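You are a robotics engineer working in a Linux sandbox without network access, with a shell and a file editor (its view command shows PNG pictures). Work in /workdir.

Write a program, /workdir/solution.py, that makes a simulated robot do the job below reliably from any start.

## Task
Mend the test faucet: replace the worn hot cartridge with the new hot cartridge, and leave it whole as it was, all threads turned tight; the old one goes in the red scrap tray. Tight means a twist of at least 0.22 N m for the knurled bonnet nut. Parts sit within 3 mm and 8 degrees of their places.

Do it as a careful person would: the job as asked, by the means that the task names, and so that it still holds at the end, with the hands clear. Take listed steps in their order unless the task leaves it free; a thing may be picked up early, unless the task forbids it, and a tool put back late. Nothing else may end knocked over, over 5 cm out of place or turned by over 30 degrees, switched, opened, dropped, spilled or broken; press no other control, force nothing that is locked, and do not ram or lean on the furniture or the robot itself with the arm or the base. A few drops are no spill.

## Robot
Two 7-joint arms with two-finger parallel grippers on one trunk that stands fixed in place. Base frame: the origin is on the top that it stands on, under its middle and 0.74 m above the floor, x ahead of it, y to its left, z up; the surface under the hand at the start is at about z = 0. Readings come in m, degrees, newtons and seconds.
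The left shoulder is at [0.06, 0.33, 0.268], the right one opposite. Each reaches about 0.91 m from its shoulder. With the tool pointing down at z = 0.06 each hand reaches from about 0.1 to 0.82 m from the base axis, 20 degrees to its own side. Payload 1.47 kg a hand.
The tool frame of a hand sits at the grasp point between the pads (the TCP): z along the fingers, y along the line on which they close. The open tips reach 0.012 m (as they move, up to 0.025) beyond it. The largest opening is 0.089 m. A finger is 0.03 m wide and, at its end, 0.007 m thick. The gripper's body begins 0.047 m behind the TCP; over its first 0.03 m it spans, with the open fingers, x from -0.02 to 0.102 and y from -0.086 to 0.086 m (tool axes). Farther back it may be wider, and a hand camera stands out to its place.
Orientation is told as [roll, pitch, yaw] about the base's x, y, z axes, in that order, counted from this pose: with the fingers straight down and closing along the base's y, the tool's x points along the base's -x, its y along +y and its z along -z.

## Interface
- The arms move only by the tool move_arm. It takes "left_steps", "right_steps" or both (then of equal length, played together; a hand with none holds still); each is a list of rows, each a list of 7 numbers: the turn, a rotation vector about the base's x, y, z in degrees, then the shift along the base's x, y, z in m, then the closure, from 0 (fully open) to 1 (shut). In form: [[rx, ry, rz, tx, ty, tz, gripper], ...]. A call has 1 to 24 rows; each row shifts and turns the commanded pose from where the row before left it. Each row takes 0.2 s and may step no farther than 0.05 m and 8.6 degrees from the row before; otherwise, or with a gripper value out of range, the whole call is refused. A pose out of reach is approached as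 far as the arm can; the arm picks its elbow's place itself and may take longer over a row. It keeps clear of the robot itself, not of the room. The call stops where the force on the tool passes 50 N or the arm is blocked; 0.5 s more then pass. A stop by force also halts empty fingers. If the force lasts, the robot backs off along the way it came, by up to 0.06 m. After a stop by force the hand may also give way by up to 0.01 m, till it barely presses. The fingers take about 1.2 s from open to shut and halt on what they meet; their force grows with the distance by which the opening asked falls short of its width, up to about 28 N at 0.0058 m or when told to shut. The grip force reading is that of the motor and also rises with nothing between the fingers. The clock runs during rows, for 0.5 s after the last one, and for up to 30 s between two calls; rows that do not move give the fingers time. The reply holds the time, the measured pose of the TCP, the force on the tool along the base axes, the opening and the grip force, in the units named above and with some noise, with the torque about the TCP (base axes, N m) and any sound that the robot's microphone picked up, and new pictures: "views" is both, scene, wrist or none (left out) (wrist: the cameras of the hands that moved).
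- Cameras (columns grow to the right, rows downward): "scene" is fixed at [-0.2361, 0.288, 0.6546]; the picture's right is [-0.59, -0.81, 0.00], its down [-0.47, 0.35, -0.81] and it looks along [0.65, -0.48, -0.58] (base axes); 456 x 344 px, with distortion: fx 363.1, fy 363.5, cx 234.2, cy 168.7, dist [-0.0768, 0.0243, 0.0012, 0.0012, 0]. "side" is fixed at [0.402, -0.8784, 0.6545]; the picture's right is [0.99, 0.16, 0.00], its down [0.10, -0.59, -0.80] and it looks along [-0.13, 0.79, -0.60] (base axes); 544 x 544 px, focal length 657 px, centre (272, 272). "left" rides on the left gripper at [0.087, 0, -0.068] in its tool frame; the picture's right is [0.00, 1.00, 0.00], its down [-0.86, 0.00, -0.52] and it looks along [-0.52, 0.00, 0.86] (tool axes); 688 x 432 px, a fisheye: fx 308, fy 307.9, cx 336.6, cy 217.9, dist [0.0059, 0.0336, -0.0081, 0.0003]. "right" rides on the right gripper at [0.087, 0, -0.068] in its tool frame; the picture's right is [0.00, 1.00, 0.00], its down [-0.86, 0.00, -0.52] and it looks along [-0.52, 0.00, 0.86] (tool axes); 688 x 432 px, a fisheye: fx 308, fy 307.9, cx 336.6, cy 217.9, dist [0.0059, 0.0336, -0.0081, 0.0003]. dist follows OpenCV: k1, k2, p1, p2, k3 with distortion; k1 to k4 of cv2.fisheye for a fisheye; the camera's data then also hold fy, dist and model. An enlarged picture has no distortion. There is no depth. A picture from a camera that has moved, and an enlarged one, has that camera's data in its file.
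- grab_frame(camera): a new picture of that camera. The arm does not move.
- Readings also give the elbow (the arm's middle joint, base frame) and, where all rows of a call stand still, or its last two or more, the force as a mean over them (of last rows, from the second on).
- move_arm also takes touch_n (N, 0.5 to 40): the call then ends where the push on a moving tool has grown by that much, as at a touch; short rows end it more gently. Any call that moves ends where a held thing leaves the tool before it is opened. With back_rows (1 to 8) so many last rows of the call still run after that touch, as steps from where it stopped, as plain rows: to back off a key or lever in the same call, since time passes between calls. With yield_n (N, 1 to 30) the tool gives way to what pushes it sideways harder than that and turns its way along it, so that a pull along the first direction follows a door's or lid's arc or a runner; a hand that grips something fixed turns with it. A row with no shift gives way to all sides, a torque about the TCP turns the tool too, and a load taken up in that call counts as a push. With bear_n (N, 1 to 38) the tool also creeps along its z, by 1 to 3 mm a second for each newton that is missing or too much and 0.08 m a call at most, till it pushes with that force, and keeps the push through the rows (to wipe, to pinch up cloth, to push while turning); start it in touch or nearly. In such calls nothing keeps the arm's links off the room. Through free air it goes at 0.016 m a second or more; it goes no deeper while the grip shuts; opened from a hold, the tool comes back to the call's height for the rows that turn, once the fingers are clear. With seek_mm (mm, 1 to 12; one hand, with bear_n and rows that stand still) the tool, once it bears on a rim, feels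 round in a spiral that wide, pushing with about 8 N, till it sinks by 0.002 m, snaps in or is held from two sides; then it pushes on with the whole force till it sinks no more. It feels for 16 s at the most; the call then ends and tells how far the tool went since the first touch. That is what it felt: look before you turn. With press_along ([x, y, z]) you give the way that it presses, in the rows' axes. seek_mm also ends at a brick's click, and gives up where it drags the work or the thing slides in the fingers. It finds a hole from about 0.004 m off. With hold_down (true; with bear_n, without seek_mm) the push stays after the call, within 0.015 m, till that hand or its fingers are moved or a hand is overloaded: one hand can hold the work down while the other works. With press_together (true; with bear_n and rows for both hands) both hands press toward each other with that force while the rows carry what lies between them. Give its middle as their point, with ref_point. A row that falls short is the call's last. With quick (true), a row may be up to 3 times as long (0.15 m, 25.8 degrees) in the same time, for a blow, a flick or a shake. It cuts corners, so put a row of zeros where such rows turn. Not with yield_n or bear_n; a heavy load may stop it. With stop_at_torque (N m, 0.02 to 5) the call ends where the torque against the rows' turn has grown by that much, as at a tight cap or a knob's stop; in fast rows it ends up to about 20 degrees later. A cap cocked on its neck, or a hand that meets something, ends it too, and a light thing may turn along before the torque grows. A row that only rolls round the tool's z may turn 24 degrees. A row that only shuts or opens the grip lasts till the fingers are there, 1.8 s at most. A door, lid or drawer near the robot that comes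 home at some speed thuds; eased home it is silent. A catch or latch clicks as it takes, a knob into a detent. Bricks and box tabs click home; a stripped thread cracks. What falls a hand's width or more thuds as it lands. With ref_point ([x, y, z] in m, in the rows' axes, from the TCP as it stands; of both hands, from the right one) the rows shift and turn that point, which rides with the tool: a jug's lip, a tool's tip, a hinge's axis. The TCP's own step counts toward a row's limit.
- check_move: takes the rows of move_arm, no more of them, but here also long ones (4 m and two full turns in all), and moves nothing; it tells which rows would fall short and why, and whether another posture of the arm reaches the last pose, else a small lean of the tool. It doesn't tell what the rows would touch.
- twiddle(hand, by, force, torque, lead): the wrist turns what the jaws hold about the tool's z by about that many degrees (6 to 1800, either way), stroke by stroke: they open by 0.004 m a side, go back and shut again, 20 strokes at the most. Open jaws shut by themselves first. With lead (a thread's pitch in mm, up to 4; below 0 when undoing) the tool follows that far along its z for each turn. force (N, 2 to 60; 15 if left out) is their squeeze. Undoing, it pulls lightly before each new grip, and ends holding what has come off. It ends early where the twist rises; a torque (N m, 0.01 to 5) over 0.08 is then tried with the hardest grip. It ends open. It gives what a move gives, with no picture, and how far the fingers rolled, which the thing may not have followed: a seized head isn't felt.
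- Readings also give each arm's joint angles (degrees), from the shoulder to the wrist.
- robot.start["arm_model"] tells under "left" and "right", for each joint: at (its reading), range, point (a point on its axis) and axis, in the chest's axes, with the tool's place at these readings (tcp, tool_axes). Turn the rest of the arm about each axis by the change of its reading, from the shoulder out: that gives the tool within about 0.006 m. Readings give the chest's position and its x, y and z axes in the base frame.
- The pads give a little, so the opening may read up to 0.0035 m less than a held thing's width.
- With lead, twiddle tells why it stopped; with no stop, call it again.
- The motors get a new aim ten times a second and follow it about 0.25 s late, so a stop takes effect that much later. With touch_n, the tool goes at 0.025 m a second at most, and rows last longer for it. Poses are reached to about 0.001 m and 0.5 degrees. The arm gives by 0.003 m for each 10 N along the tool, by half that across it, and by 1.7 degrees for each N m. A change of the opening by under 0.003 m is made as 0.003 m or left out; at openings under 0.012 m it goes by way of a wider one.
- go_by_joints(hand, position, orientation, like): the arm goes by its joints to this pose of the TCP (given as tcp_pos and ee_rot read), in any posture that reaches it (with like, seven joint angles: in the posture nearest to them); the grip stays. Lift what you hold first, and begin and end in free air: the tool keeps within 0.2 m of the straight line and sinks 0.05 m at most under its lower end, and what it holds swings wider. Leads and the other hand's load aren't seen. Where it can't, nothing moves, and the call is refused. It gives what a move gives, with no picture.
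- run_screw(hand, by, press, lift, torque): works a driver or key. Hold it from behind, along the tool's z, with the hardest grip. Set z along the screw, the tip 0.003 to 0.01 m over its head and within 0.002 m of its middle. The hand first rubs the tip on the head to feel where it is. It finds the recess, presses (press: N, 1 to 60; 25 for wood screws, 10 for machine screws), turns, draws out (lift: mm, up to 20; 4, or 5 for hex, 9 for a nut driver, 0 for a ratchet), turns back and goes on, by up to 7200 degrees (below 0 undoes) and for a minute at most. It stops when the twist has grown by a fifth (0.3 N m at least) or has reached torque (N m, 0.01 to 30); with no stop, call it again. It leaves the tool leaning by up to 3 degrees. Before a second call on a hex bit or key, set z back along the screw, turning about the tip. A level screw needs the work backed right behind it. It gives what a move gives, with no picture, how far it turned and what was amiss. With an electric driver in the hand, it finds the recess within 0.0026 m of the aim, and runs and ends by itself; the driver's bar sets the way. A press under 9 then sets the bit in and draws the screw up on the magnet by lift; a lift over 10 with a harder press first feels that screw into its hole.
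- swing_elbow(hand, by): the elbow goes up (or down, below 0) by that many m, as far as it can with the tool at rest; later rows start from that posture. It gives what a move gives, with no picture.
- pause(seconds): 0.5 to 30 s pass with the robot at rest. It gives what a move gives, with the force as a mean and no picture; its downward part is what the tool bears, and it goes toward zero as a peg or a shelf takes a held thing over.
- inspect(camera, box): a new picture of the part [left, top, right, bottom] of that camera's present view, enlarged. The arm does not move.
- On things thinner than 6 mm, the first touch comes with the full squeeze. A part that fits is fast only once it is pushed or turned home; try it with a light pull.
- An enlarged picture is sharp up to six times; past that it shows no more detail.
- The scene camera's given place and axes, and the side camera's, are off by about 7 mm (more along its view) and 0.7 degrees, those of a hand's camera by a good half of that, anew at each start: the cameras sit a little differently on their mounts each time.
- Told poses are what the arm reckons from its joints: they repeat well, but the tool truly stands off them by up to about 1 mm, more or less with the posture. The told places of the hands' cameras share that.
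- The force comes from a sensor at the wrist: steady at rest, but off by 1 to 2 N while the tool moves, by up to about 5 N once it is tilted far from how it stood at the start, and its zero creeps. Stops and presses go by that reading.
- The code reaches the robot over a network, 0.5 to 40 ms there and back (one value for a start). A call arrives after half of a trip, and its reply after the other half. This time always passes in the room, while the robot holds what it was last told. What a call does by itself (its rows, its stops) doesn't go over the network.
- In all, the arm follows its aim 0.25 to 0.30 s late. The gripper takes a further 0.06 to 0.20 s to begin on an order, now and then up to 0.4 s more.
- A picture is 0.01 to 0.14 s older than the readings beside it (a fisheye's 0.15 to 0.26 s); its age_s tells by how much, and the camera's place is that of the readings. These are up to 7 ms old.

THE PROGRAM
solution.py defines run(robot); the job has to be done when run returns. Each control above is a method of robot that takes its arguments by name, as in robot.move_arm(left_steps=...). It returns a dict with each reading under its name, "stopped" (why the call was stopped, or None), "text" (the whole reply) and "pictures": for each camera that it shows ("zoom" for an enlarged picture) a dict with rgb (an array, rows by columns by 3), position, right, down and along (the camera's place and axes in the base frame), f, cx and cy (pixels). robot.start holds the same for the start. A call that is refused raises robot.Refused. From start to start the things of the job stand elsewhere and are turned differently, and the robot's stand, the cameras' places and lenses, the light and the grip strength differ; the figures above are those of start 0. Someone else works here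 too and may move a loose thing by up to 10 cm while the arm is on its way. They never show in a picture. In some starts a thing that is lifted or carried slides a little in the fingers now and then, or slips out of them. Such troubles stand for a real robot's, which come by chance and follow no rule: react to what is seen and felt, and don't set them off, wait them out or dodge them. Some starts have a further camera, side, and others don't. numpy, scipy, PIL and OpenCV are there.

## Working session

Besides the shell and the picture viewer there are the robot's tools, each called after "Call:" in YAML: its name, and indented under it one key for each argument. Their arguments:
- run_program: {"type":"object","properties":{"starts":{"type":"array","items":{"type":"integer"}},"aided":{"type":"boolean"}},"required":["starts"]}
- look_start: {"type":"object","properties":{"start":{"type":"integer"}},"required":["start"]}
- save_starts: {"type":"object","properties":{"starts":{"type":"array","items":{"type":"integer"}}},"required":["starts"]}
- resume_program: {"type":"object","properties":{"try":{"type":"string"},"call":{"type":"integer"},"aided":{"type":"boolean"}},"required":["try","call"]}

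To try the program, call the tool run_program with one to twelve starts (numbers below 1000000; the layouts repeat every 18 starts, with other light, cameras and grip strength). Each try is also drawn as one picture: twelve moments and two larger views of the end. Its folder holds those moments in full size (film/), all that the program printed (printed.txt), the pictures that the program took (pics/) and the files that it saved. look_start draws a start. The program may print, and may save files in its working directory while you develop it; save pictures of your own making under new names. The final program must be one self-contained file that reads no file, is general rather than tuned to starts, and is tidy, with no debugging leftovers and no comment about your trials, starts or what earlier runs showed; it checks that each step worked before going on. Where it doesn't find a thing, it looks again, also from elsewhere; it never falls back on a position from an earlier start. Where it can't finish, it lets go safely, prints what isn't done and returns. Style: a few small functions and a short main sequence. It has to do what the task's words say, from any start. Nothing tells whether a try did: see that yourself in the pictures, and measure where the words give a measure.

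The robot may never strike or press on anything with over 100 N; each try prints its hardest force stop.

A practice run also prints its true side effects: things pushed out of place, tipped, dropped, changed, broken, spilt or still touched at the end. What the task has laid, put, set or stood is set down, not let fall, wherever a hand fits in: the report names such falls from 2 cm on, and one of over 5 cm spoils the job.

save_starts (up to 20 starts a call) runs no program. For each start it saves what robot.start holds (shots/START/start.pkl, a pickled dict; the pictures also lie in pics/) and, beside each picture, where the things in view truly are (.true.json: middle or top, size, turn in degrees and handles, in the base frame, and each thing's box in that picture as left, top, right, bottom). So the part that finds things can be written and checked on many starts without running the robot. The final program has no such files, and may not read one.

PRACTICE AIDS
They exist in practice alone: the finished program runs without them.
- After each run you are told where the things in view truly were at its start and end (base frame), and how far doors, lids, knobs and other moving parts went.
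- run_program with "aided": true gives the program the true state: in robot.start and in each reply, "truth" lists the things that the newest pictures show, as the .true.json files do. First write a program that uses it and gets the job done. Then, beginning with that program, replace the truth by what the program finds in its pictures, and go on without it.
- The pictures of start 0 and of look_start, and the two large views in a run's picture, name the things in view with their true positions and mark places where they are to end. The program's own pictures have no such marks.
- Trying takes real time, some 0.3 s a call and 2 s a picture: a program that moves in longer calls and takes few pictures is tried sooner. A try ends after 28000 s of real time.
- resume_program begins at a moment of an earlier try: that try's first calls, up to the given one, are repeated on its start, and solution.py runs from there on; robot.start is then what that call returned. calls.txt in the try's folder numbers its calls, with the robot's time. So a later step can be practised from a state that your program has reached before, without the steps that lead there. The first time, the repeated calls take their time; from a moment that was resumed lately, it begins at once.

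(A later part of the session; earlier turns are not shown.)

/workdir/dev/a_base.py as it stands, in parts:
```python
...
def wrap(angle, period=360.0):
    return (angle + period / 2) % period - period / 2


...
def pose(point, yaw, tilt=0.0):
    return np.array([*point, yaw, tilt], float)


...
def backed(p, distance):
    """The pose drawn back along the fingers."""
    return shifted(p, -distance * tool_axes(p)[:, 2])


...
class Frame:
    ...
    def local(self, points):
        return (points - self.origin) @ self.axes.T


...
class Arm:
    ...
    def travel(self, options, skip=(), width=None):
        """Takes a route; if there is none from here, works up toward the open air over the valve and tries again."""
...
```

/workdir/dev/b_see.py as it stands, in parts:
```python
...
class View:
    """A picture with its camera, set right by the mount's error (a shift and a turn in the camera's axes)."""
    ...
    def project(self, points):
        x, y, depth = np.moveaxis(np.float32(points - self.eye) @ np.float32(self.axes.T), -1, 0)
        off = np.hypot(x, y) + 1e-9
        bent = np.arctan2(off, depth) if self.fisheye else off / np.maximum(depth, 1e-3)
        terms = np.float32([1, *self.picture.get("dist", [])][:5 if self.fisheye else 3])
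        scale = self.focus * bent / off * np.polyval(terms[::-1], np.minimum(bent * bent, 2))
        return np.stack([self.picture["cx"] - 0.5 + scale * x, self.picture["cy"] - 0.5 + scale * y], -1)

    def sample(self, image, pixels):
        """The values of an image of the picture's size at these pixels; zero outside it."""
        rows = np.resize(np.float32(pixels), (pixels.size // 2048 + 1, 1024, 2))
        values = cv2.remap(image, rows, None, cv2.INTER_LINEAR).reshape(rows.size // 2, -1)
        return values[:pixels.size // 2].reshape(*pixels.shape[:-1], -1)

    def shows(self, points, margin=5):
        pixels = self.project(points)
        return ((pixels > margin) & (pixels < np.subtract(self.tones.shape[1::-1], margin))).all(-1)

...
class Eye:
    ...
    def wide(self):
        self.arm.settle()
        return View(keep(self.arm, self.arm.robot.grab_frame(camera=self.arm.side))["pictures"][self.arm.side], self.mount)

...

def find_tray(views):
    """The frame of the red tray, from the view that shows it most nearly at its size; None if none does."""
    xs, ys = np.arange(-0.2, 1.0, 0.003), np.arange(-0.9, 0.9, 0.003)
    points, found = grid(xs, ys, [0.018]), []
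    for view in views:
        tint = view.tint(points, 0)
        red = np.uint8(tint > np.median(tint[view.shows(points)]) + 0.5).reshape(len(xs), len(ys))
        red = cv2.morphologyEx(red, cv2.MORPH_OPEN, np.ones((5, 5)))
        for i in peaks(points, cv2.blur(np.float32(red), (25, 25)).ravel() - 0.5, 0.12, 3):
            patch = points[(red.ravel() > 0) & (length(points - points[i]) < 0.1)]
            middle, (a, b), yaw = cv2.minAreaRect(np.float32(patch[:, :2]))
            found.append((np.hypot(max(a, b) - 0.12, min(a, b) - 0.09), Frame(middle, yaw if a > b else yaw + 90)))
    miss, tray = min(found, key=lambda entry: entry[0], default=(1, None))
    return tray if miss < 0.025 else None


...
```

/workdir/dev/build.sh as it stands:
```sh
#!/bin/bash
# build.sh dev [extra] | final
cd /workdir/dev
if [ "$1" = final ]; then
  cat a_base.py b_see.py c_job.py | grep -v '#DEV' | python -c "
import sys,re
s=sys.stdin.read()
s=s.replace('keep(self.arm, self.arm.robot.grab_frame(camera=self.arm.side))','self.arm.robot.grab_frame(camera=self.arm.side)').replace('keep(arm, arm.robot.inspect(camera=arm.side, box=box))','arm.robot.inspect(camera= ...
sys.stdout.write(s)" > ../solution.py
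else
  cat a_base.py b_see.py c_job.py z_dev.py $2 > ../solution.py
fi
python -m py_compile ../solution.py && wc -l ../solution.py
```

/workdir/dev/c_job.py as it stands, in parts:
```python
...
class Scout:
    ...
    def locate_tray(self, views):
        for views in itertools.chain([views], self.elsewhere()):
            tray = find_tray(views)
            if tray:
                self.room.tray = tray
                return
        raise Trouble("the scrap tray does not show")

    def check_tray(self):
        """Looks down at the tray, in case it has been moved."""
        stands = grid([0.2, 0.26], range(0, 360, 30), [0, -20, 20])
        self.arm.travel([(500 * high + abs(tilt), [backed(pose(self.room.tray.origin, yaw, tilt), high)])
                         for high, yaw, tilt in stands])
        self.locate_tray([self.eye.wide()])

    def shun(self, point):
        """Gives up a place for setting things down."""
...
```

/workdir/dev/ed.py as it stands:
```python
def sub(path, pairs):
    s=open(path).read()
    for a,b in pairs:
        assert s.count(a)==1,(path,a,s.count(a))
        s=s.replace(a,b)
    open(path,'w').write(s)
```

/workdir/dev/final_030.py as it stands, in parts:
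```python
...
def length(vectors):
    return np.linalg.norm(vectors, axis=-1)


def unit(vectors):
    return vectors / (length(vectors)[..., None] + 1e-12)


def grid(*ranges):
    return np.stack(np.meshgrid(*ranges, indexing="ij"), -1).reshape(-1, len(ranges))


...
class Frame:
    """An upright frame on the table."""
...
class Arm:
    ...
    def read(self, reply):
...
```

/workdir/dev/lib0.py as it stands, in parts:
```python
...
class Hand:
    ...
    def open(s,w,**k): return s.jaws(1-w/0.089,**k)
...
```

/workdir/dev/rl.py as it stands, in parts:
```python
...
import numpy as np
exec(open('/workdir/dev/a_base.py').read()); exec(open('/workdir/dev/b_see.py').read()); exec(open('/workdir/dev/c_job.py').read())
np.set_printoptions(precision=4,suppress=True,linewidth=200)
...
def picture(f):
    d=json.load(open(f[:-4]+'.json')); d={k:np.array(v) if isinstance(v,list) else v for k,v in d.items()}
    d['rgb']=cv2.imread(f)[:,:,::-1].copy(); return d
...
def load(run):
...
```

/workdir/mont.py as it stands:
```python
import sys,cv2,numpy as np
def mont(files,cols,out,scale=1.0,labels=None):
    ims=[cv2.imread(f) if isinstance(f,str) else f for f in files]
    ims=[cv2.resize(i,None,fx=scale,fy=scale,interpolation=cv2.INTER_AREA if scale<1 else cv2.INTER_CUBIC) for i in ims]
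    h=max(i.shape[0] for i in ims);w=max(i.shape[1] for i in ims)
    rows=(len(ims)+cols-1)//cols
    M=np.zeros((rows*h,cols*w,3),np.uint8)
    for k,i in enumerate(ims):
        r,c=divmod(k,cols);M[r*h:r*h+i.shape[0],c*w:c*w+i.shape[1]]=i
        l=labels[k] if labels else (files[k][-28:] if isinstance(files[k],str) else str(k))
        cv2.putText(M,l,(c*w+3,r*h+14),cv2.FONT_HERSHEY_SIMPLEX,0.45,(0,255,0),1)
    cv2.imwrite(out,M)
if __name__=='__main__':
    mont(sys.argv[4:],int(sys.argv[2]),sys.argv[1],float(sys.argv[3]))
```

```bash
cd /workdir/dev; python - <<'E'
from ed import sub
sub('b_see.py',[('''def find_tray(views):
    """The frame of the red tray, from the view that shows it most nearly at its size; None if none does."""
    xs, ys = np.arange(-0.2, 1.0, 0.003), np.arange(-0.9, 0.9, 0.003)
    points, found = grid(xs, ys, [0.018]), []
    for view in views:
        tint = view.tint(points, 0)
        red = np.uint8(tint > np.median(tint[view.shows(points)]) + 0.5).reshape(len(xs), len(ys))
        red = cv2.morphologyEx(red, cv2.MORPH_OPEN, np.ones((5, 5)))
''','''def find_tray(views, faucet):
    """The frame of the red tray, from the view that shows it most nearly at its size; None if none does.

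    Brass and wood are reddish too, but only a true red is short of green as well.
    """
    steps = np.arange(-0.6, 0.6, 0.003)
    points, found = faucet.origin + grid(steps, steps, [0.018]), []
    for view in views:
        tints = np.array([view.tint(points, 0), view.tint(points, 1)])
        tints -= np.median(tints[:, view.shows(points)], 1, keepdims=True)
        red = np.uint8((tints[0] > 0.5) & (tints[1] < -0.17)).reshape(len(steps), -1)
        red = cv2.morphologyEx(red, cv2.MORPH_OPEN, np.ones((5, 5)))
''')])
sub('c_job.py',[('find_tray(views)','find_tray(views, self.room.faucet)')])
E
cd ..; cat > /tmp/t3.py <<'E'
exec(open('/workdir/dev/rl.py').read())
from multiprocessing import Pool
import pickle
cv2.setNumThreads(1)
items=pickle.load(open('/tmp/trayset.pkl','rb'))
old={}; src=open('/workdir/dev/final_030.py').read(); exec(src,old)
def stat(it):
    f,mount,o,yaw,tray=it
    v=View(picture(f),mount); fa=Frame(o,yaw)
    a,b=old['find_tray']([v]),find_tray([v],fa)
    ray=unit(tray-v.eye); 
    return [np.nan if t is None else length(t.origin-tray) for t in (a,b)]+[length((v.eye-tray)[:2]),v.eye[2]]
with Pool(2) as p: S=np.array(p.map(stat,items))
for k,n in enumerate(('old','new')):
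    e=S[:,k]; print(n,'none',np.isnan(e).sum(),'<5mm',(e<0.005).sum(),'5-15',((e>=0.005)&(e<0.015)).sum(),'15-40',((e>=0.015)&(e<0.04)).sum(),'>40',(e>=0.04).sum())
near=S[:,2]<0.14
print('near views',near.sum(),'none old/new',np.isnan(S[near,:2]).sum(0))
for it,s in zip(items,S):
    if s[1]>0.015 or s[0]>0.04 or (s[2]<0.14 and np.isnan(s[1])): print(it[0][14:],s.round(3))
E
time python /tmp/t3.py
```

```text
old none 287 <5mm 739 5-15 90 15-40 16 >40 5
new none 288 <5mm 739 5-15 94 15-40 16 >40 0
near views 136 none old/new [17 18]
020_start4/pics/282_right.png [  nan   nan 0.085 0.262]
020_start4/pics/290_right.png [0.772   nan 0.091 0.31 ]
020_start9/pics/2404_left.png [  nan   nan 0.064 0.322]
020_start9/pics/2762_left.png [0.014   nan 0.066 0.325]
020_start9/pics/3059_left.png [  nan   nan 0.066 0.325]
020_start9/pics/399_left.png [0.024 0.023 0.067 0.322]
020_start9/pics/742_left.png [0.013   nan 0.066 0.322]
021_start57/pics/860_right.png [  nan 0.028 0.344 0.402]
021_start62/pics/012_right.png [0.037 0.037 0.443 0.398]
021_start62/pics/120_right.png [0.018 0.018 0.443 0.398]
021_start62/pics/413_right.png [0.038 0.037 0.443 0.397]
021_start62/pics/775_right.png [0.036 0.037 0.443 0.399]
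024_start112/pics/011_right.png [0.    0.025 0.455 0.394]
024_start118/pics/1090_right.png [  nan   nan 0.127 0.312]
024_start51/pics/024_right.png [  nan   nan 0.094 0.401]
024_start51/pics/358_right.png [  nan   nan 0.095 0.402]
025_start77/pics/118_right.png [  nan   nan 0.063 0.313]
025_start86/pics/013_right.png [0.032 0.033 0.452 0.406]
025_start86/pics/438_right.png [0.032 0.03  0.452 0.406]
025_start87/pics/122_right.png [  nan   nan 0.095 0.402]
025_start87/pics/368_right.png [  nan   nan 0.097 0.402]
028_start206/pics/012_right.png [0.038 0.038 0.452 0.396]
029_start123/pics/365_right.png [0.923 0.005 0.406 0.27 ]
029_start126/pics/224_right.png [0.67    nan 0.629 0.272]
029_start126/pics/254_right.png [0.016 0.017 0.088 0.271]
029_start126/pics/270_right.png [0.016 0.017 0.079 0.272]
029_start127/pics/466_right.png [0.713 0.001 0.479 0.318]
029_start130/pics/1408_right.png [  nan   nan 0.125 0.278]
029_start130/pics/516_right.png [0.015 0.029 0.598 0.328]
029_start131/pics/099_right.png [0.018 0.017 0.555 0.31 ]
029_start131/pics/411_right.png [0.017 0.017 0.063 0.31 ]
029_start131/pics/957_right.png [0.033 0.038 0.698 0.311]
029_start135/pics/493_left.png [  nan   nan 0.108 0.313]
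029_start139/pics/418_right.png [  nan   nan 0.105 0.32 ]
031_start303/pics/025_right.png [  nan   nan 0.104 0.405]
033_start321/pics/025_right.png [  nan   nan 0.118 0.392]
033_start325/pics/179_right.png [0.718 0.005 0.091 0.274]
033_start327/pics/259_right.png [  nan   nan 0.127 0.319]
real	2m55.322s
user	5m29.543s
sys	0m12.968s
```

```bash
cd /workdir/dev; python - <<'E'
from ed import sub
sub('c_job.py',[('''        stands = grid([0.2, 0.26], range(0, 360, 30), [0, -20, 20])
        self.arm.travel([(500 * high + abs(tilt), [backed(pose(self.room.tray.origin, yaw, tilt), high)])
                         for high, yaw, tilt in stands])
        self.locate_tray([self.eye.wide()])
''','''        stands = grid([0.2, 0.26], range(0, 360, 30), [0, -20, 20])
        with contextlib.suppress(NoWay):
            self.arm.travel([(500 * high + abs(tilt), [backed(pose(self.room.tray.origin, yaw, tilt), high)])
                             for high, yaw, tilt in stands])
        self.locate_tray([self.eye.wide()])
''')])
E
cd ..; for r in 327 329 331; do echo == $r; grep -B7 -A3 "^TROUBLE" runs/033_start$r/log.txt | cut -c1-210; done
```

```text
== 327
  r t=301.6 [0.3394, -0.2657, 0.1016, -180.0, 0.0] F [0.3, 0.4, -0.2] T [-0.04, 0.04, 0.0] w 0.0529 j [4, -24, 10, 163, 6, 41, 8] 
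  r t=302.6 [0.3389, -0.2659, 0.1013, -179.9998, 0.1] F [0.4, 0.0, -0.2] T [0.0, 0.06, 0.0] w 0.0529 j [4, -25, 10, 164, 6, 41, 8] 
PIC 20 ['zoom']
FIT bonnet nut score 0.62 [ 197.6 -123.1    8.5] axis [0. 0. 1.] mark was 180 None
  r t=303.7 [0.3365, -0.2677, 0.1011, -179.9998, 0.1] F [0.1, 0.2, 0.0] T [-0.03, 0.02, 0.0] w 0.0529 j [4, -25, 10, 164, 6, 41, 8] 
  r t=306.6 [0.3369, -0.2678, 0.0412, -180.0998, 0.1] F [0.4, 0.0, 0.0] T [0.01, 0.05, 0.01] w 0.0529 j [3, -12, 11, 166, 5, 25, 9] 
  r t=307.7 [0.3372, -0.2675, 0.0393, -179.9997, 0.1] F [0.3, 0.1, 1.6] T [0.06, 0.07, 0.01] w 0.0529 j [3, -11, 11, 166, 5, 24, 9] ['stopped in row 3 (right hand): TOUCH']
TROUBLE bonnet nut the fingers met something on their way down
  r t=308.9 [0.3372, -0.2675, 0.0393, -179.9997, 0.1] F [0.4, 0.2, 1.3] T [0.05, 0.05, 0.01] w 0.0529 j [3, -11, 11, 166, 5, 24, 9] 
  r t=314.3 [0.3369, -0.2681, 0.1602, -179.9998, 0.1] F [0.4, 0.1, -0.2] T [-0.01, 0.06, 0.0] w 0.0529 j [4, -34, 8, 159, 6, 55, 8] 
   route 4 top 0.16 plan 0.5s [0.337, -0.268, 0.13, -180.0, 0.0] no. 1 [4.0, -30.0, 9.0, 162.0, 6.0, 48.0, 8.0]
== 329
  r t=116.2 [0.2716, -0.1313, 0.0628, -89.9002, 0.1] F [0.0, 0.2, 0.6] T [-0.04, -0.02, 0.0] w 0.046 j [57, -16, -16, 165, -8, 31, -41] 
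  r t=117.6 [0.2718, -0.1313, 0.0731, -89.9002, 0.1] F [-0.5, 0.2, 0.2] T [-0.07, 0.02, 0.01] w 0.046 j [57, -18, -15, 164, -9, 34, -41] 
  r t=119.7 [0.2714, -0.1311, 0.153, -89.9002, 0.1] F [0.3, 0.3, -0.1] T [-0.05, 0.03, 0.0] w 0.046 j [56, -32, -13, 158, -8, 53, -40] 
   route 8 top 0.15 plan 0.8s [0.151, -0.071, 0.033, -90.0, 0.1] no. 1 [67.0, -11.0, 4.0, 169.0, 2.0, 23.0, -21.0]
  r t=122.0 [0.1515, -0.0712, 0.148, -89.9002, 0.1] F [0.1, 0.0, 0.3] T [0.0, 0.02, 0.0] w 0.046 j [68, -34, 2, 161, 2, 53, -21] 
  r t=122.9 [0.1514, -0.0711, 0.1081, -89.9002, 0.1] F [-0.2, 0.1, 0.4] T [-0.03, -0.04, 0.0] w 0.046 j [68, -28, 3, 165, 2, 43, -21] 
  r t=126.5 [0.1512, -0.0713, 0.0423, -89.9002, 0.1] F [-0.2, 0.1, 0.6] T [0.0, -0.01, 0.01] w 0.046 j [67, -14, 4, 168, 2, 25, -21] ['stopped in row 4 (right hand): TOUCH']
TROUBLE trim sleeve it did not come down where it should
  r t=127.6 [0.1513, -0.0712, 0.0423, -89.9002, 0.1] F [0.0, -0.1, 0.4] T [0.0, 0.01, 0.0] w 0.046 j [67, -14, 4, 168, 2, 25, -21] 
  r t=132.8 [0.1516, -0.0711, 0.1598, -89.9002, 0.1] F [0.1, 0.3, -0.1] T [-0.05, 0.01, 0.0] w 0.046 j [67, -36, 4, 160, 2, 55, -22] 
  r t=133.8 [0.1516, -0.0712, 0.1596, -89.9002, 0.1] F [0.1, 0.3, -0.1] T [-0.04, 0.0, 0.0] w 0.046 j [67, -36, 4, 160, 2, 55, -22] 
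== 331
  r t=88.3 [0.2704, -0.1285, 0.1046, -89.6007, 0.1] F [-0.1, 0.0, 0.0] T [-0.01, 0.01, -0.01] w 0.0609 j [48, -24, -5, 162, -4, 41, -44] 
  r t=89.9 [0.2693, -0.1287, 0.1054, -89.6, -0.0] F [-1.6, -2.3, 1.2] T [0.01, -0.01, 0.0] w 0.0456 j [49, -24, -5, 162, -3, 41, -44] 
  r t=91.3 [0.2696, -0.128, 0.1154, -89.6, -0.0] F [0.0, 0.3, -0.5] T [-0.06, 0.03, -0.02] w 0.0456 j [49, -26, -5, 162, -3, 44, -44] ['heard: pop']
  r t=92.7 [0.2702, -0.1282, 0.1489, -89.6, -0.0] F [0.0, -0.2, -0.7] T [0.02, 0.01, -0.01] w 0.0456 j [48, -30, -5, 159, -3, 51, -44] 
   route 8 top 0.15 plan 1.3s [0.268, 0.011, 0.028, -90.0, 0.0] no. 1 [55.0, 10.0, 4.0, 144.0, -1.0, 26.0, -30.0]
  r t=95.1 [0.2678, 0.0115, 0.1434, -90.1017, 0.2] F [0.0, 0.0, -0.2] T [0.0, 0.01, 0.01] w 0.0456 j [54, -7, 5, 140, 0, 47, -32] 
  r t=96.2 [0.2683, 0.0114, 0.1025, -90.1993, -0.2] F [-0.1, 0.3, 0.2] T [-0.04, 0.0, -0.01] w 0.0304 j [54, -2, 5, 142, 0, 40, -31] ['stopped in row 2 (right hand): the held thing left the tool']
TROUBLE knob stopped in row 2 (right hand): the held thing left the tool; the commanded pose is now the measured one
  r t=97.3 [0.268, 0.0114, 0.1024, -90.1995, -0.1] F [0.0, 0.0, 0.1] T [0.0, 0.02, -0.01] w 0.0 j [54, -2, 5, 142, 0, 40, -31] 
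  r t=99.1 [0.268, 0.0114, 0.1023, -90.1995, -0.1] F [0.1, 0.2, 0.2] T [-0.03, 0.03, -0.01] w 0.0604 j [54, -2, 5, 142, 0, 40, -31] 
  r t=102.0 [0.2678, 0.0112, 0.1603, -90.1995, -0.1] F [0.2, 0.0, -0.1] T [0.0, 0.04, -0.01] w 0.0604 j [53, -8, 5, 138, 1, 50, -32] 
--
  r t=343.1 [0.1494, -0.0678, 0.1017, -74.9007, 0.2] F [0.1, 0.0, 0.3] T [-0.01, 0.04, -0.01] w 0.0529 j [54, -28, 20, 165, 14, 42, -44] 
PIC 27 ['zoom']
FIT bonnet nut score 0.72 [ -61.2 -119.4    8.5] axis [0. 0. 1.] mark was -30 None
  r t=344.1 [0.1496, -0.0676, 0.1017, -74.9003, -0.1] F [0.1, 0.0, 0.4] T [0.01, 0.02, -0.02] w 0.0529 j [54, -28, 19, 165, 13, 43, -44] 
  r t=347.1 [0.1496, -0.0679, 0.0412, -74.9003, -0.1] F [0.2, 0.0, 0.2] T [-0.01, 0.05, -0.02] w 0.0529 j [52, -14, 22, 168, 12, 26, -42] 
  r t=348.5 [0.1493, -0.0679, 0.0258, -74.9003, -0.1] F [0.1, 0.0, 0.2] T [0.01, 0.03, -0.01] w 0.0529 j [51, -9, 23, 168, 10, 21, -41] 
  r t=350.2 [0.1493, -0.068, 0.0257, -74.9003, -0.1] F [0.1, 0.0, 0.2] T [0.01, 0.02, -0.01] w 0.0 j [51, -9, 23, 168, 10, 21, -41] 
TROUBLE bonnet nut the fingers did not close on it
  r t=351.4 [0.1493, -0.068, 0.0257, -74.9003, -0.1] F [0.0, 0.0, 0.2] T [0.02, 0.01, -0.02] w 0.0 j [51, -9, 23, 168, 10, 21, -41] 
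  r t=353.2 [0.1493, -0.0679, 0.0257, -74.9002, -0.1] F [0.2, 0.0, 0.3] T [0.0, 0.04, -0.01] w 0.0532 j [51, -9, 23, 168, 10, 21, -41] 
  r t=359.1 [0.1495, -0.0684, 0.1596, -74.9, 0.0] F [0.3, 0.5, 0.1] T [-0.06, 0.05, -0.02] w 0.0532 j [54, -36, 17, 159, 12, 56, -44] 
--
FIT bonnet nut score 0.73 [ -31.5 -120.     8.5] axis [0. 0. 1.] mark was 15 None
  r t=423.1 [0.1489, -0.0976, 0.1009, 0.2003, 0.2] F [0.0, 0.0, 0.0] T [0.0, 0.01, -0.02] w 0.0532 j [86, -36, -20, 170, -16, 46, -99] 
  r t=426.0 [0.1489, -0.098, 0.0406, 0.1003, 0.2] F [0.0, -0.1, 0.4] T [0.03, 0.02, -0.02] w 0.0532 j [87, -20, -23, 173, -17, 27, -100] 
  r t=427.4 [0.149, -0.0975, 0.0257, 0.1002, 0.1] F [0.2, 0.0, 0.3] T [0.0, 0.05, -0.02] w 0.0532 j [87, -15, -24, 173, -16, 22, -101] 
  r t=429.0 [0.1489, -0.0977, 0.0256, 0.0995, -0.1] F [-0.4, 0.0, 0.5] T [0.0, 0.02, -0.02] w 0.0388 j [87, -15, -23, 173, -16, 22, -100] 
  r t=430.3 [0.1488, -0.0978, 0.0355, 0.099, -0.2] F [0.4, 0.3, -0.5] T [-0.04, 0.08, -0.01] w 0.0388 j [87, -18, -22, 173, -17, 25, -100] 
  r t=432.0 [0.1488, -0.0981, 0.0872, 0.0997, -0.1] F [0.1, 0.2, 0.1] T [-0.02, 0.04, -0.03] w 0.0036 j [86, -33, -21, 171, -18, 42, -99] ['stopped in row 6 (right hand): the held thing left the tool']
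TROUBLE bonnet nut stopped in row 6 (right hand): the held thing left the tool; the commanded pose is now the measured one
  r t=433.1 [0.1488, -0.0982, 0.0867, 0.1, 0.0] F [0.0, 0.1, 0.0] T [0.0, 0.03, -0.02] w 0.0 j [87, -33, -22, 170, -17, 42, -99] 
  r t=434.9 [0.1487, -0.0983, 0.0874, 0.1, 0.0] F [0.1, 0.2, 0.3] T [-0.03, 0.04, -0.02] w 0.0529 j [86, -33, -21, 170, -17, 42, -99] 
  r t=438.4 [0.1491, -0.0984, 0.1602, 0.1, 0.0] F [0.0, -0.1, 0.0] T [0.02, 0.02, -0.02] w 0.0529 j [87, -44, -18, 164, -14, 60, -99] 
```

```bash
cd /workdir; R=runs; python mont.py /tmp/m5.png 3 0.65 $R/020_start9/pics/2762_left.png $R/033_start327/pics/259_right.png $R/025_start77/pics/118_right.png $R/020_start4/pics/282_right.png $R/029_start126/pics/254_right.png $R/033_start321/pics/025_right.png
```

```text
(no output)
```

View /tmp/m5.png

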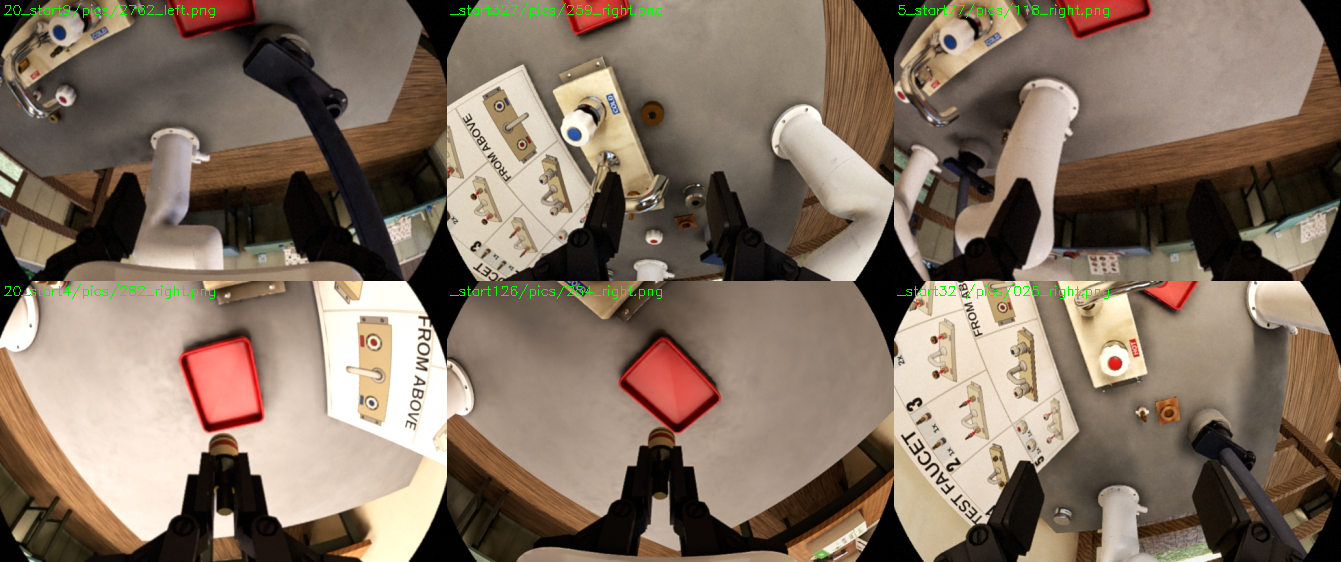

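```bash
cd /workdir; grep -A8 "^TROUBLE" runs/033_start329/log.txt | grep -E "GAUGE|FIT"; grep -h -B1 "^TROUBLE.*did not come down" runs/02*/log.txt runs/03*/log.txt | grep -v "^--" | cut -c1-190 | head -40; cat > /tmp/t1.py <<'E'
exec(open('/workdir/dev/rl.py').read())
import pickle
items={i[0][14:]:i for i in pickle.load(open('/tmp/trayset.pkl','rb'))}
ims=[]
for n in ['020_start4/pics/282_right.png','020_start4/pics/290_right.png','029_start126/pics/254_right.png','029_start131/pics/411_right.png','024_start118/pics/1090_right.png','029_start139/pics/418_right.png']:
    f,mount,o,yaw,tray=items[n]; v=View(picture(f),mount)
    steps=np.arange(-0.15,0.15,0.003); points=tray+grid(steps,steps,[0.018]); big=o+grid(4*steps,4*steps,[0.018])
    tints=np.array([v.tint(points,0),v.tint(points,1)]); tints-=np.median(np.array([v.tint(big,0),v.tint(big,1)])[:,v.shows(big)],1,keepdims=True)
    red=np.uint8((tints[0]>0.5)&(tints[1]<-0.17)).reshape(len(steps),-1); red2=cv2.morphologyEx(red,cv2.MORPH_OPEN,np.ones((5,5)))
    top=v.sample(np.float32(v.picture['rgb'][:,:,::-1]),v.project(points)).reshape(len(steps),-1,3).astype(np.uint8)
    m=np.dstack([red*255,red2*255,red2*255]).astype(np.uint8)
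    ims.append(cv2.resize(np.vstack([top,m]),None,fx=2,fy=2,interpolation=0))
cv2.imwrite('/tmp/t1.png',np.hstack(ims))
E
python /tmp/t1.py
```

```text
FIT trim sleeve score 0.39 [ -60.1 -117.8  135.4] axis [0. 0. 1.] mark was -90 None
GAUGE [ 0.3 -0.7 15.2] [ 0.8  0.8 24.2]
  r t=111.5 [0.1612, -0.0884, 0.0451, -89.9, 0.2] F [-0.3, 0.0, 0.6] T [0.01, -0.03, 0.01] w 0.0459 j [32, -22, 43, 170, 30, 30, -44] ['stopped in row 2 (right hand): TOUCH']
TROUBLE trim sleeve it did not come down where it should
  r t=126.5 [0.1512, -0.0713, 0.0423, -89.9002, 0.1] F [-0.2, 0.1, 0.6] T [0.0, -0.01, 0.01] w 0.046 j [67, -14, 4, 168, 2, 25, -21] ['stopped in row 4 (right hand): TOUCH']
TROUBLE trim sleeve it did not come down where it should
```

View /tmp/t1.png

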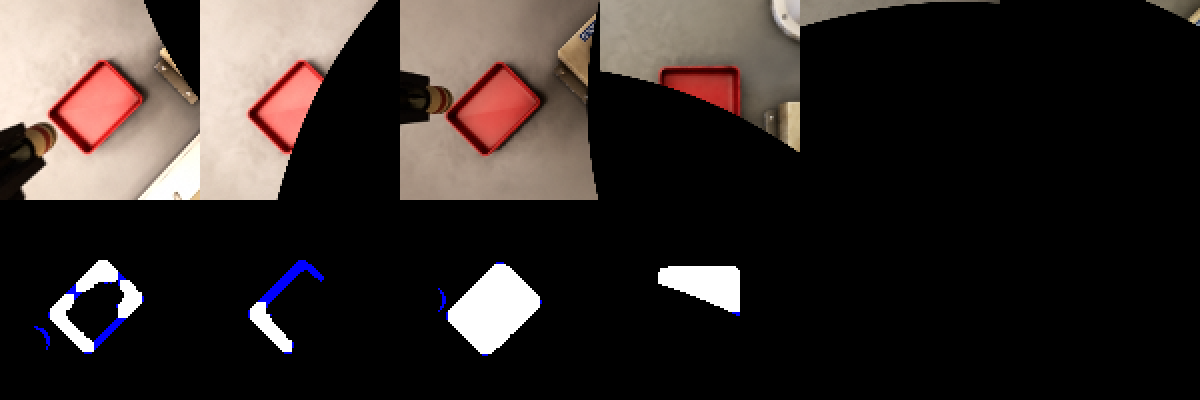

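```bash
cd /workdir/dev; python - <<'E'
from ed import sub
sub('b_see.py',[('(tints[0] > 0.5) & (tints[1] < -0.17)','(tints[0] > 0.3) & (tints[1] < -0.13)')])
E
cd ..; sed -i "s/a,b=old\['find_tray'\](\[v\]),find_tray(\[v\],fa)/a,b=None,find_tray([v],fa)/" /tmp/t3.py; time python /tmp/t3.py
```

```text
old none 1137 <5mm 0 5-15 0 15-40 0 >40 0
new none 299 <5mm 732 5-15 90 15-40 16 >40 0
near views 136 none old/new [136  15]
020_start8/pics/012_right.png [  nan 0.019 0.454 0.397]
020_start8/pics/076_right.png [  nan 0.022 0.454 0.397]
020_start9/pics/2404_left.png [  nan   nan 0.064 0.322]
020_start9/pics/2762_left.png [  nan   nan 0.066 0.325]
020_start9/pics/3059_left.png [  nan   nan 0.066 0.325]
021_start62/pics/012_right.png [  nan 0.036 0.443 0.398]
021_start62/pics/120_right.png [  nan 0.036 0.443 0.398]
021_start62/pics/413_right.png [  nan 0.036 0.443 0.397]
021_start62/pics/775_right.png [  nan 0.037 0.443 0.399]
024_start118/pics/1090_right.png [  nan   nan 0.127 0.312]
024_start51/pics/024_right.png [  nan   nan 0.094 0.401]
024_start51/pics/358_right.png [  nan   nan 0.095 0.402]
025_start77/pics/118_right.png [  nan   nan 0.063 0.313]
025_start86/pics/013_right.png [  nan 0.032 0.452 0.406]
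025_start86/pics/438_right.png [  nan 0.03  0.452 0.406]
025_start87/pics/368_right.png [  nan   nan 0.097 0.402]
028_start206/pics/012_right.png [  nan 0.036 0.452 0.396]
029_start126/pics/083_right.png [  nan 0.015 0.54  0.322]
029_start126/pics/254_right.png [  nan 0.017 0.088 0.271]
029_start126/pics/270_right.png [  nan 0.017 0.079 0.272]
029_start130/pics/1408_right.png [  nan   nan 0.125 0.278]
029_start130/pics/516_right.png [  nan 0.017 0.598 0.328]
029_start131/pics/099_right.png [  nan 0.017 0.555 0.31 ]
029_start131/pics/411_right.png [  nan 0.017 0.063 0.31 ]
029_start131/pics/957_right.png [  nan 0.03  0.698 0.311]
029_start135/pics/397_left.png [  nan   nan 0.069 0.314]
029_start135/pics/493_left.png [  nan   nan 0.108 0.313]
029_start139/pics/418_right.png [  nan   nan 0.105 0.32 ]
031_start303/pics/025_right.png [  nan   nan 0.104 0.405]
033_start321/pics/025_right.png [  nan   nan 0.118 0.392]
033_start327/pics/259_right.png [  nan   nan 0.127 0.319]
real	1m25.558s
user	2m40.103s
sys	0m8.373s
```

```bash
cd /workdir; cat > /tmp/t4.py <<'E'
exec(open('/workdir/dev/rl.py').read())
from multiprocessing import Pool
import pickle
cv2.setNumThreads(1)
items=pickle.load(open('/tmp/trayset.pkl','rb'))
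by=collections.defaultdict(list)
for it in items: by[it[0].split('/')[3]].append(it)
def stat(run):
    its=sorted(by[run],key=lambda it:int(it[0].split('/')[-1].split('_')[0]))[:4]
    f,mount,o,yaw,tray=its[0]; fa=Frame(o,yaw)
    t=find_tray([View(picture(i[0]),mount) for i in its],fa)
    return run,None if t is None else (round(1000*length(t.origin-tray)),(1000*fa.local(t.origin)[:2]).round().tolist(),round(wrap(t.yaw-yaw,180)))
with Pool(2) as p: R=p.map(stat,sorted(by))
print(len(R),'none:',[r for r,t in R if t is None]); print('off:',[(r,t) for r,t in R if t and t[0]>5])
P=np.array([[*t[1],t[2]] for r,t in R if t]); far=P[:,0]>300
print(np.percentile(P[far],[0,5,50,95,100],axis=0)); print(P[~far])
E
time python /tmp/t4.py
```

```text
77 none: []
off: [('021_start62', (36, [343.0, -43.0], 51)), ('028_start206', (36, [343.0, -45.0], 54))]
[[343.   -62.    -1.  ]
 [369.45 -62.     0.  ]
 [376.   -59.     0.  ]
 [378.   -58.     0.55]
 [379.   -43.    54.  ]]
[[ 119. -123.   45.]
 [ 120. -124.   45.]
 [ 118. -122.   45.]
 [ 118. -124.   45.]
 [ 116. -123.   45.]
 [ 120. -124.   45.]
 [ 119. -123.   45.]]
real	0m24.152s
user	0m45.215s
sys	0m2.263s
```

```bash
cd /workdir; cat > /tmp/t1.py <<'E'
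exec(open('/workdir/dev/rl.py').read())
import pickle
items=pickle.load(open('/tmp/trayset.pkl','rb'))
ims=[]
for run in ['021_start62','028_start206','033_start321']:
  for f,mount,o,yaw,tray in sorted([i for i in items if f'/{run}/' in i[0]],key=lambda it:int(it[0].split('/')[-1].split('_')[0]))[:4]:
    v=View(picture(f),mount)
    steps=np.arange(-0.15,0.15,0.003); points=tray+grid(steps,steps,[0.018]); big=o+grid(4*steps,4*steps,[0.018])
    tints=np.array([v.tint(points,0),v.tint(points,1)]); tints-=np.median(np.array([v.tint(big,0),v.tint(big,1)])[:,v.shows(big)],1,keepdims=True)
    red=np.uint8((tints[0]>0.3)&(tints[1]<-0.13)).reshape(len(steps),-1); red2=cv2.morphologyEx(red,cv2.MORPH_OPEN,np.ones((5,5)))
    top=v.sample(np.float32(v.picture['rgb'][:,:,::-1]),v.project(points)).reshape(len(steps),-1,3).astype(np.uint8)
    m=np.dstack([red*255,red2*255,red2*255]).astype(np.uint8)
    if red2.any(): print(f[14:],np.round(cv2.minAreaRect(np.float32(points[red2.ravel()>0][:,:2]))[1],3),round(red2.sum()*9e-6/0.0108,2))
    ims.append(np.vstack([top,m]))
cv2.imwrite('/tmp/t1.png',np.hstack(ims))
E
python /tmp/t1.py
```

```text
021_start62/pics/012_right.png [0.122 0.079] 0.52
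021_start62/pics/016_right.png [0.095 0.14 ] 1.19
021_start62/pics/021_right.png [0.095 0.134] 1.16
028_start206/pics/012_right.png [0.119 0.077] 0.49
028_start206/pics/016_right.png [0.093 0.138] 1.16
028_start206/pics/021_right.png [0.095 0.134] 1.16
033_start321/pics/010_right.png [0.096 0.123] 1.02
033_start321/pics/015_right.png [0.099 0.123] 1.03
033_start321/pics/019_right.png [0.12  0.096] 0.71
033_start321/pics/025_right.png [0.066 0.069] 0.31
```

View /tmp/t1.png

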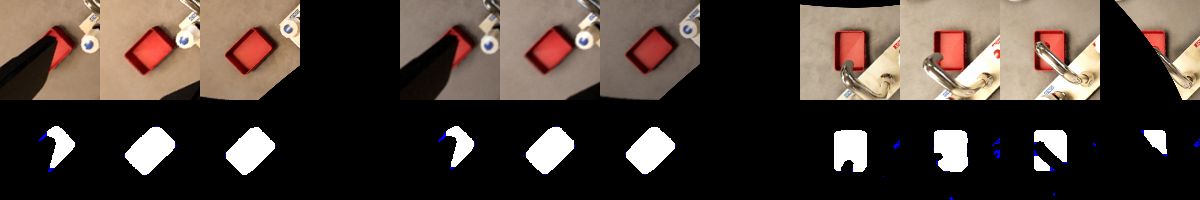

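```bash
cd /workdir/dev; python - <<'E'
from ed import sub
sub('b_see.py',[('''            found.append((np.hypot(max(a, b) - 0.12, min(a, b) - 0.09), Frame(middle, yaw if a > b else yaw + 90)))
''','''            hidden = max(0, 1 - len(patch) * 0.003 ** 2 / (a * b))
            miss = np.hypot(max(a, b) - 0.127, min(a, b) - 0.095) + 0.04 * hidden
            found.append((miss, Frame(middle, yaw if a > b else yaw + 90)))
'''),('from the view that shows it most nearly at its size; None','from the view that shows it most nearly whole and at its size; None')])
E
sed -n 147,168p b_see.py; cd ..; python /tmp/t4.py; python /tmp/t3.py
```

```text
def find_tray(views, faucet):
    """The frame of the red tray, from the view that shows it most nearly whole and at its size; None if none does.

    Brass and wood are reddish too, but only a true red is short of green as well.
    """
    steps = np.arange(-0.6, 0.6, 0.003)
    points, found = faucet.origin + grid(steps, steps, [0.018]), []
    for view in views:
        tints = np.array([view.tint(points, 0), view.tint(points, 1)])
        tints -= np.median(tints[:, view.shows(points)], 1, keepdims=True)
        red = np.uint8((tints[0] > 0.3) & (tints[1] < -0.13)).reshape(len(steps), -1)
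        red = cv2.morphologyEx(red, cv2.MORPH_OPEN, np.ones((5, 5)))
        for i in peaks(points, cv2.blur(np.float32(red), (25, 25)).ravel() - 0.5, 0.12, 3):
            patch = points[(red.ravel() > 0) & (length(points - points[i]) < 0.1)]
            middle, (a, b), yaw = cv2.minAreaRect(np.float32(patch[:, :2]))
            hidden = max(0, 1 - len(patch) * 0.003 ** 2 / (a * b))
            miss = np.hypot(max(a, b) - 0.127, min(a, b) - 0.095) + 0.04 * hidden
            found.append((miss, Frame(middle, yaw if a > b else yaw + 90)))
    miss, tray = min(found, key=lambda entry: entry[0], default=(1, None))
    return tray if miss < 0.025 else None


77 none: []
off: [('020_start4', (11, [379.0, -59.0], 0)), ('024_start112', (6, [376.0, -58.0], 0))]
[[364.   -62.    -2.  ]
 [374.   -62.    -0.55]
 [376.   -59.     0.  ]
 [378.   -58.     0.  ]
 [379.   -58.     1.  ]]
[[ 120. -122.   45.]
 [ 120. -124.   45.]
 [ 121. -123.   45.]
 [ 119. -123.   45.]
 [ 118. -123.   45.]
 [ 119. -123.   45.]
 [ 119. -123.   45.]]
old none 1137 <5mm 0 5-15 0 15-40 0 >40 0
new none 313 <5mm 739 5-15 82 15-40 3 >40 0
near views 136 none old/new [136  27]
020_start7/pics/426_right.png [  nan   nan 0.064 0.311]
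020_start9/pics/2404_left.png [  nan   nan 0.064 0.322]
020_start9/pics/2762_left.png [  nan   nan 0.066 0.325]
020_start9/pics/3059_left.png [  nan   nan 0.066 0.325]
020_start9/pics/399_left.png [  nan   nan 0.067 0.322]
020_start9/pics/742_left.png [  nan   nan 0.066 0.322]
024_start118/pics/1090_right.png [  nan   nan 0.127 0.312]
024_start33/pics/022_right.png [  nan   nan 0.099 0.402]
024_start51/pics/024_right.png [  nan   nan 0.094 0.401]
024_start51/pics/358_right.png [  nan   nan 0.095 0.402]
024_start69/pics/025_right.png [  nan   nan 0.095 0.406]
025_start77/pics/118_right.png [  nan   nan 0.063 0.313]
025_start87/pics/025_right.png [  nan   nan 0.095 0.403]
025_start87/pics/122_right.png [  nan   nan 0.095 0.402]
025_start87/pics/368_right.png [  nan   nan 0.097 0.402]
025_start87/pics/734_right.png [  nan   nan 0.096 0.402]
029_start123/pics/025_right.png [  nan   nan 0.103 0.401]
029_start123/pics/446_right.png [  nan   nan 0.103 0.4  ]
029_start123/pics/601_right.png [  nan   nan 0.103 0.4  ]
029_start126/pics/083_right.png [  nan 0.015 0.54  0.322]
029_start126/pics/254_right.png [  nan 0.017 0.088 0.271]
029_start126/pics/270_right.png [  nan 0.017 0.079 0.272]
029_start130/pics/1408_right.png [  nan   nan 0.125 0.278]
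029_start131/pics/411_right.png [  nan   nan 0.063 0.31 ]
029_start135/pics/397_left.png [  nan   nan 0.069 0.314]
029_start135/pics/493_left.png [  nan   nan 0.108 0.313]
029_start139/pics/418_right.png [  nan   nan 0.105 0.32 ]
031_start303/pics/025_right.png [  nan   nan 0.104 0.405]
033_start321/pics/025_right.png [  nan   nan 0.118 0.392]
033_start327/pics/259_right.png [  nan   nan 0.127 0.319]
```

```bash
cd /workdir/dev; ./build.sh dev
```

```text
1358 ../solution.py
```

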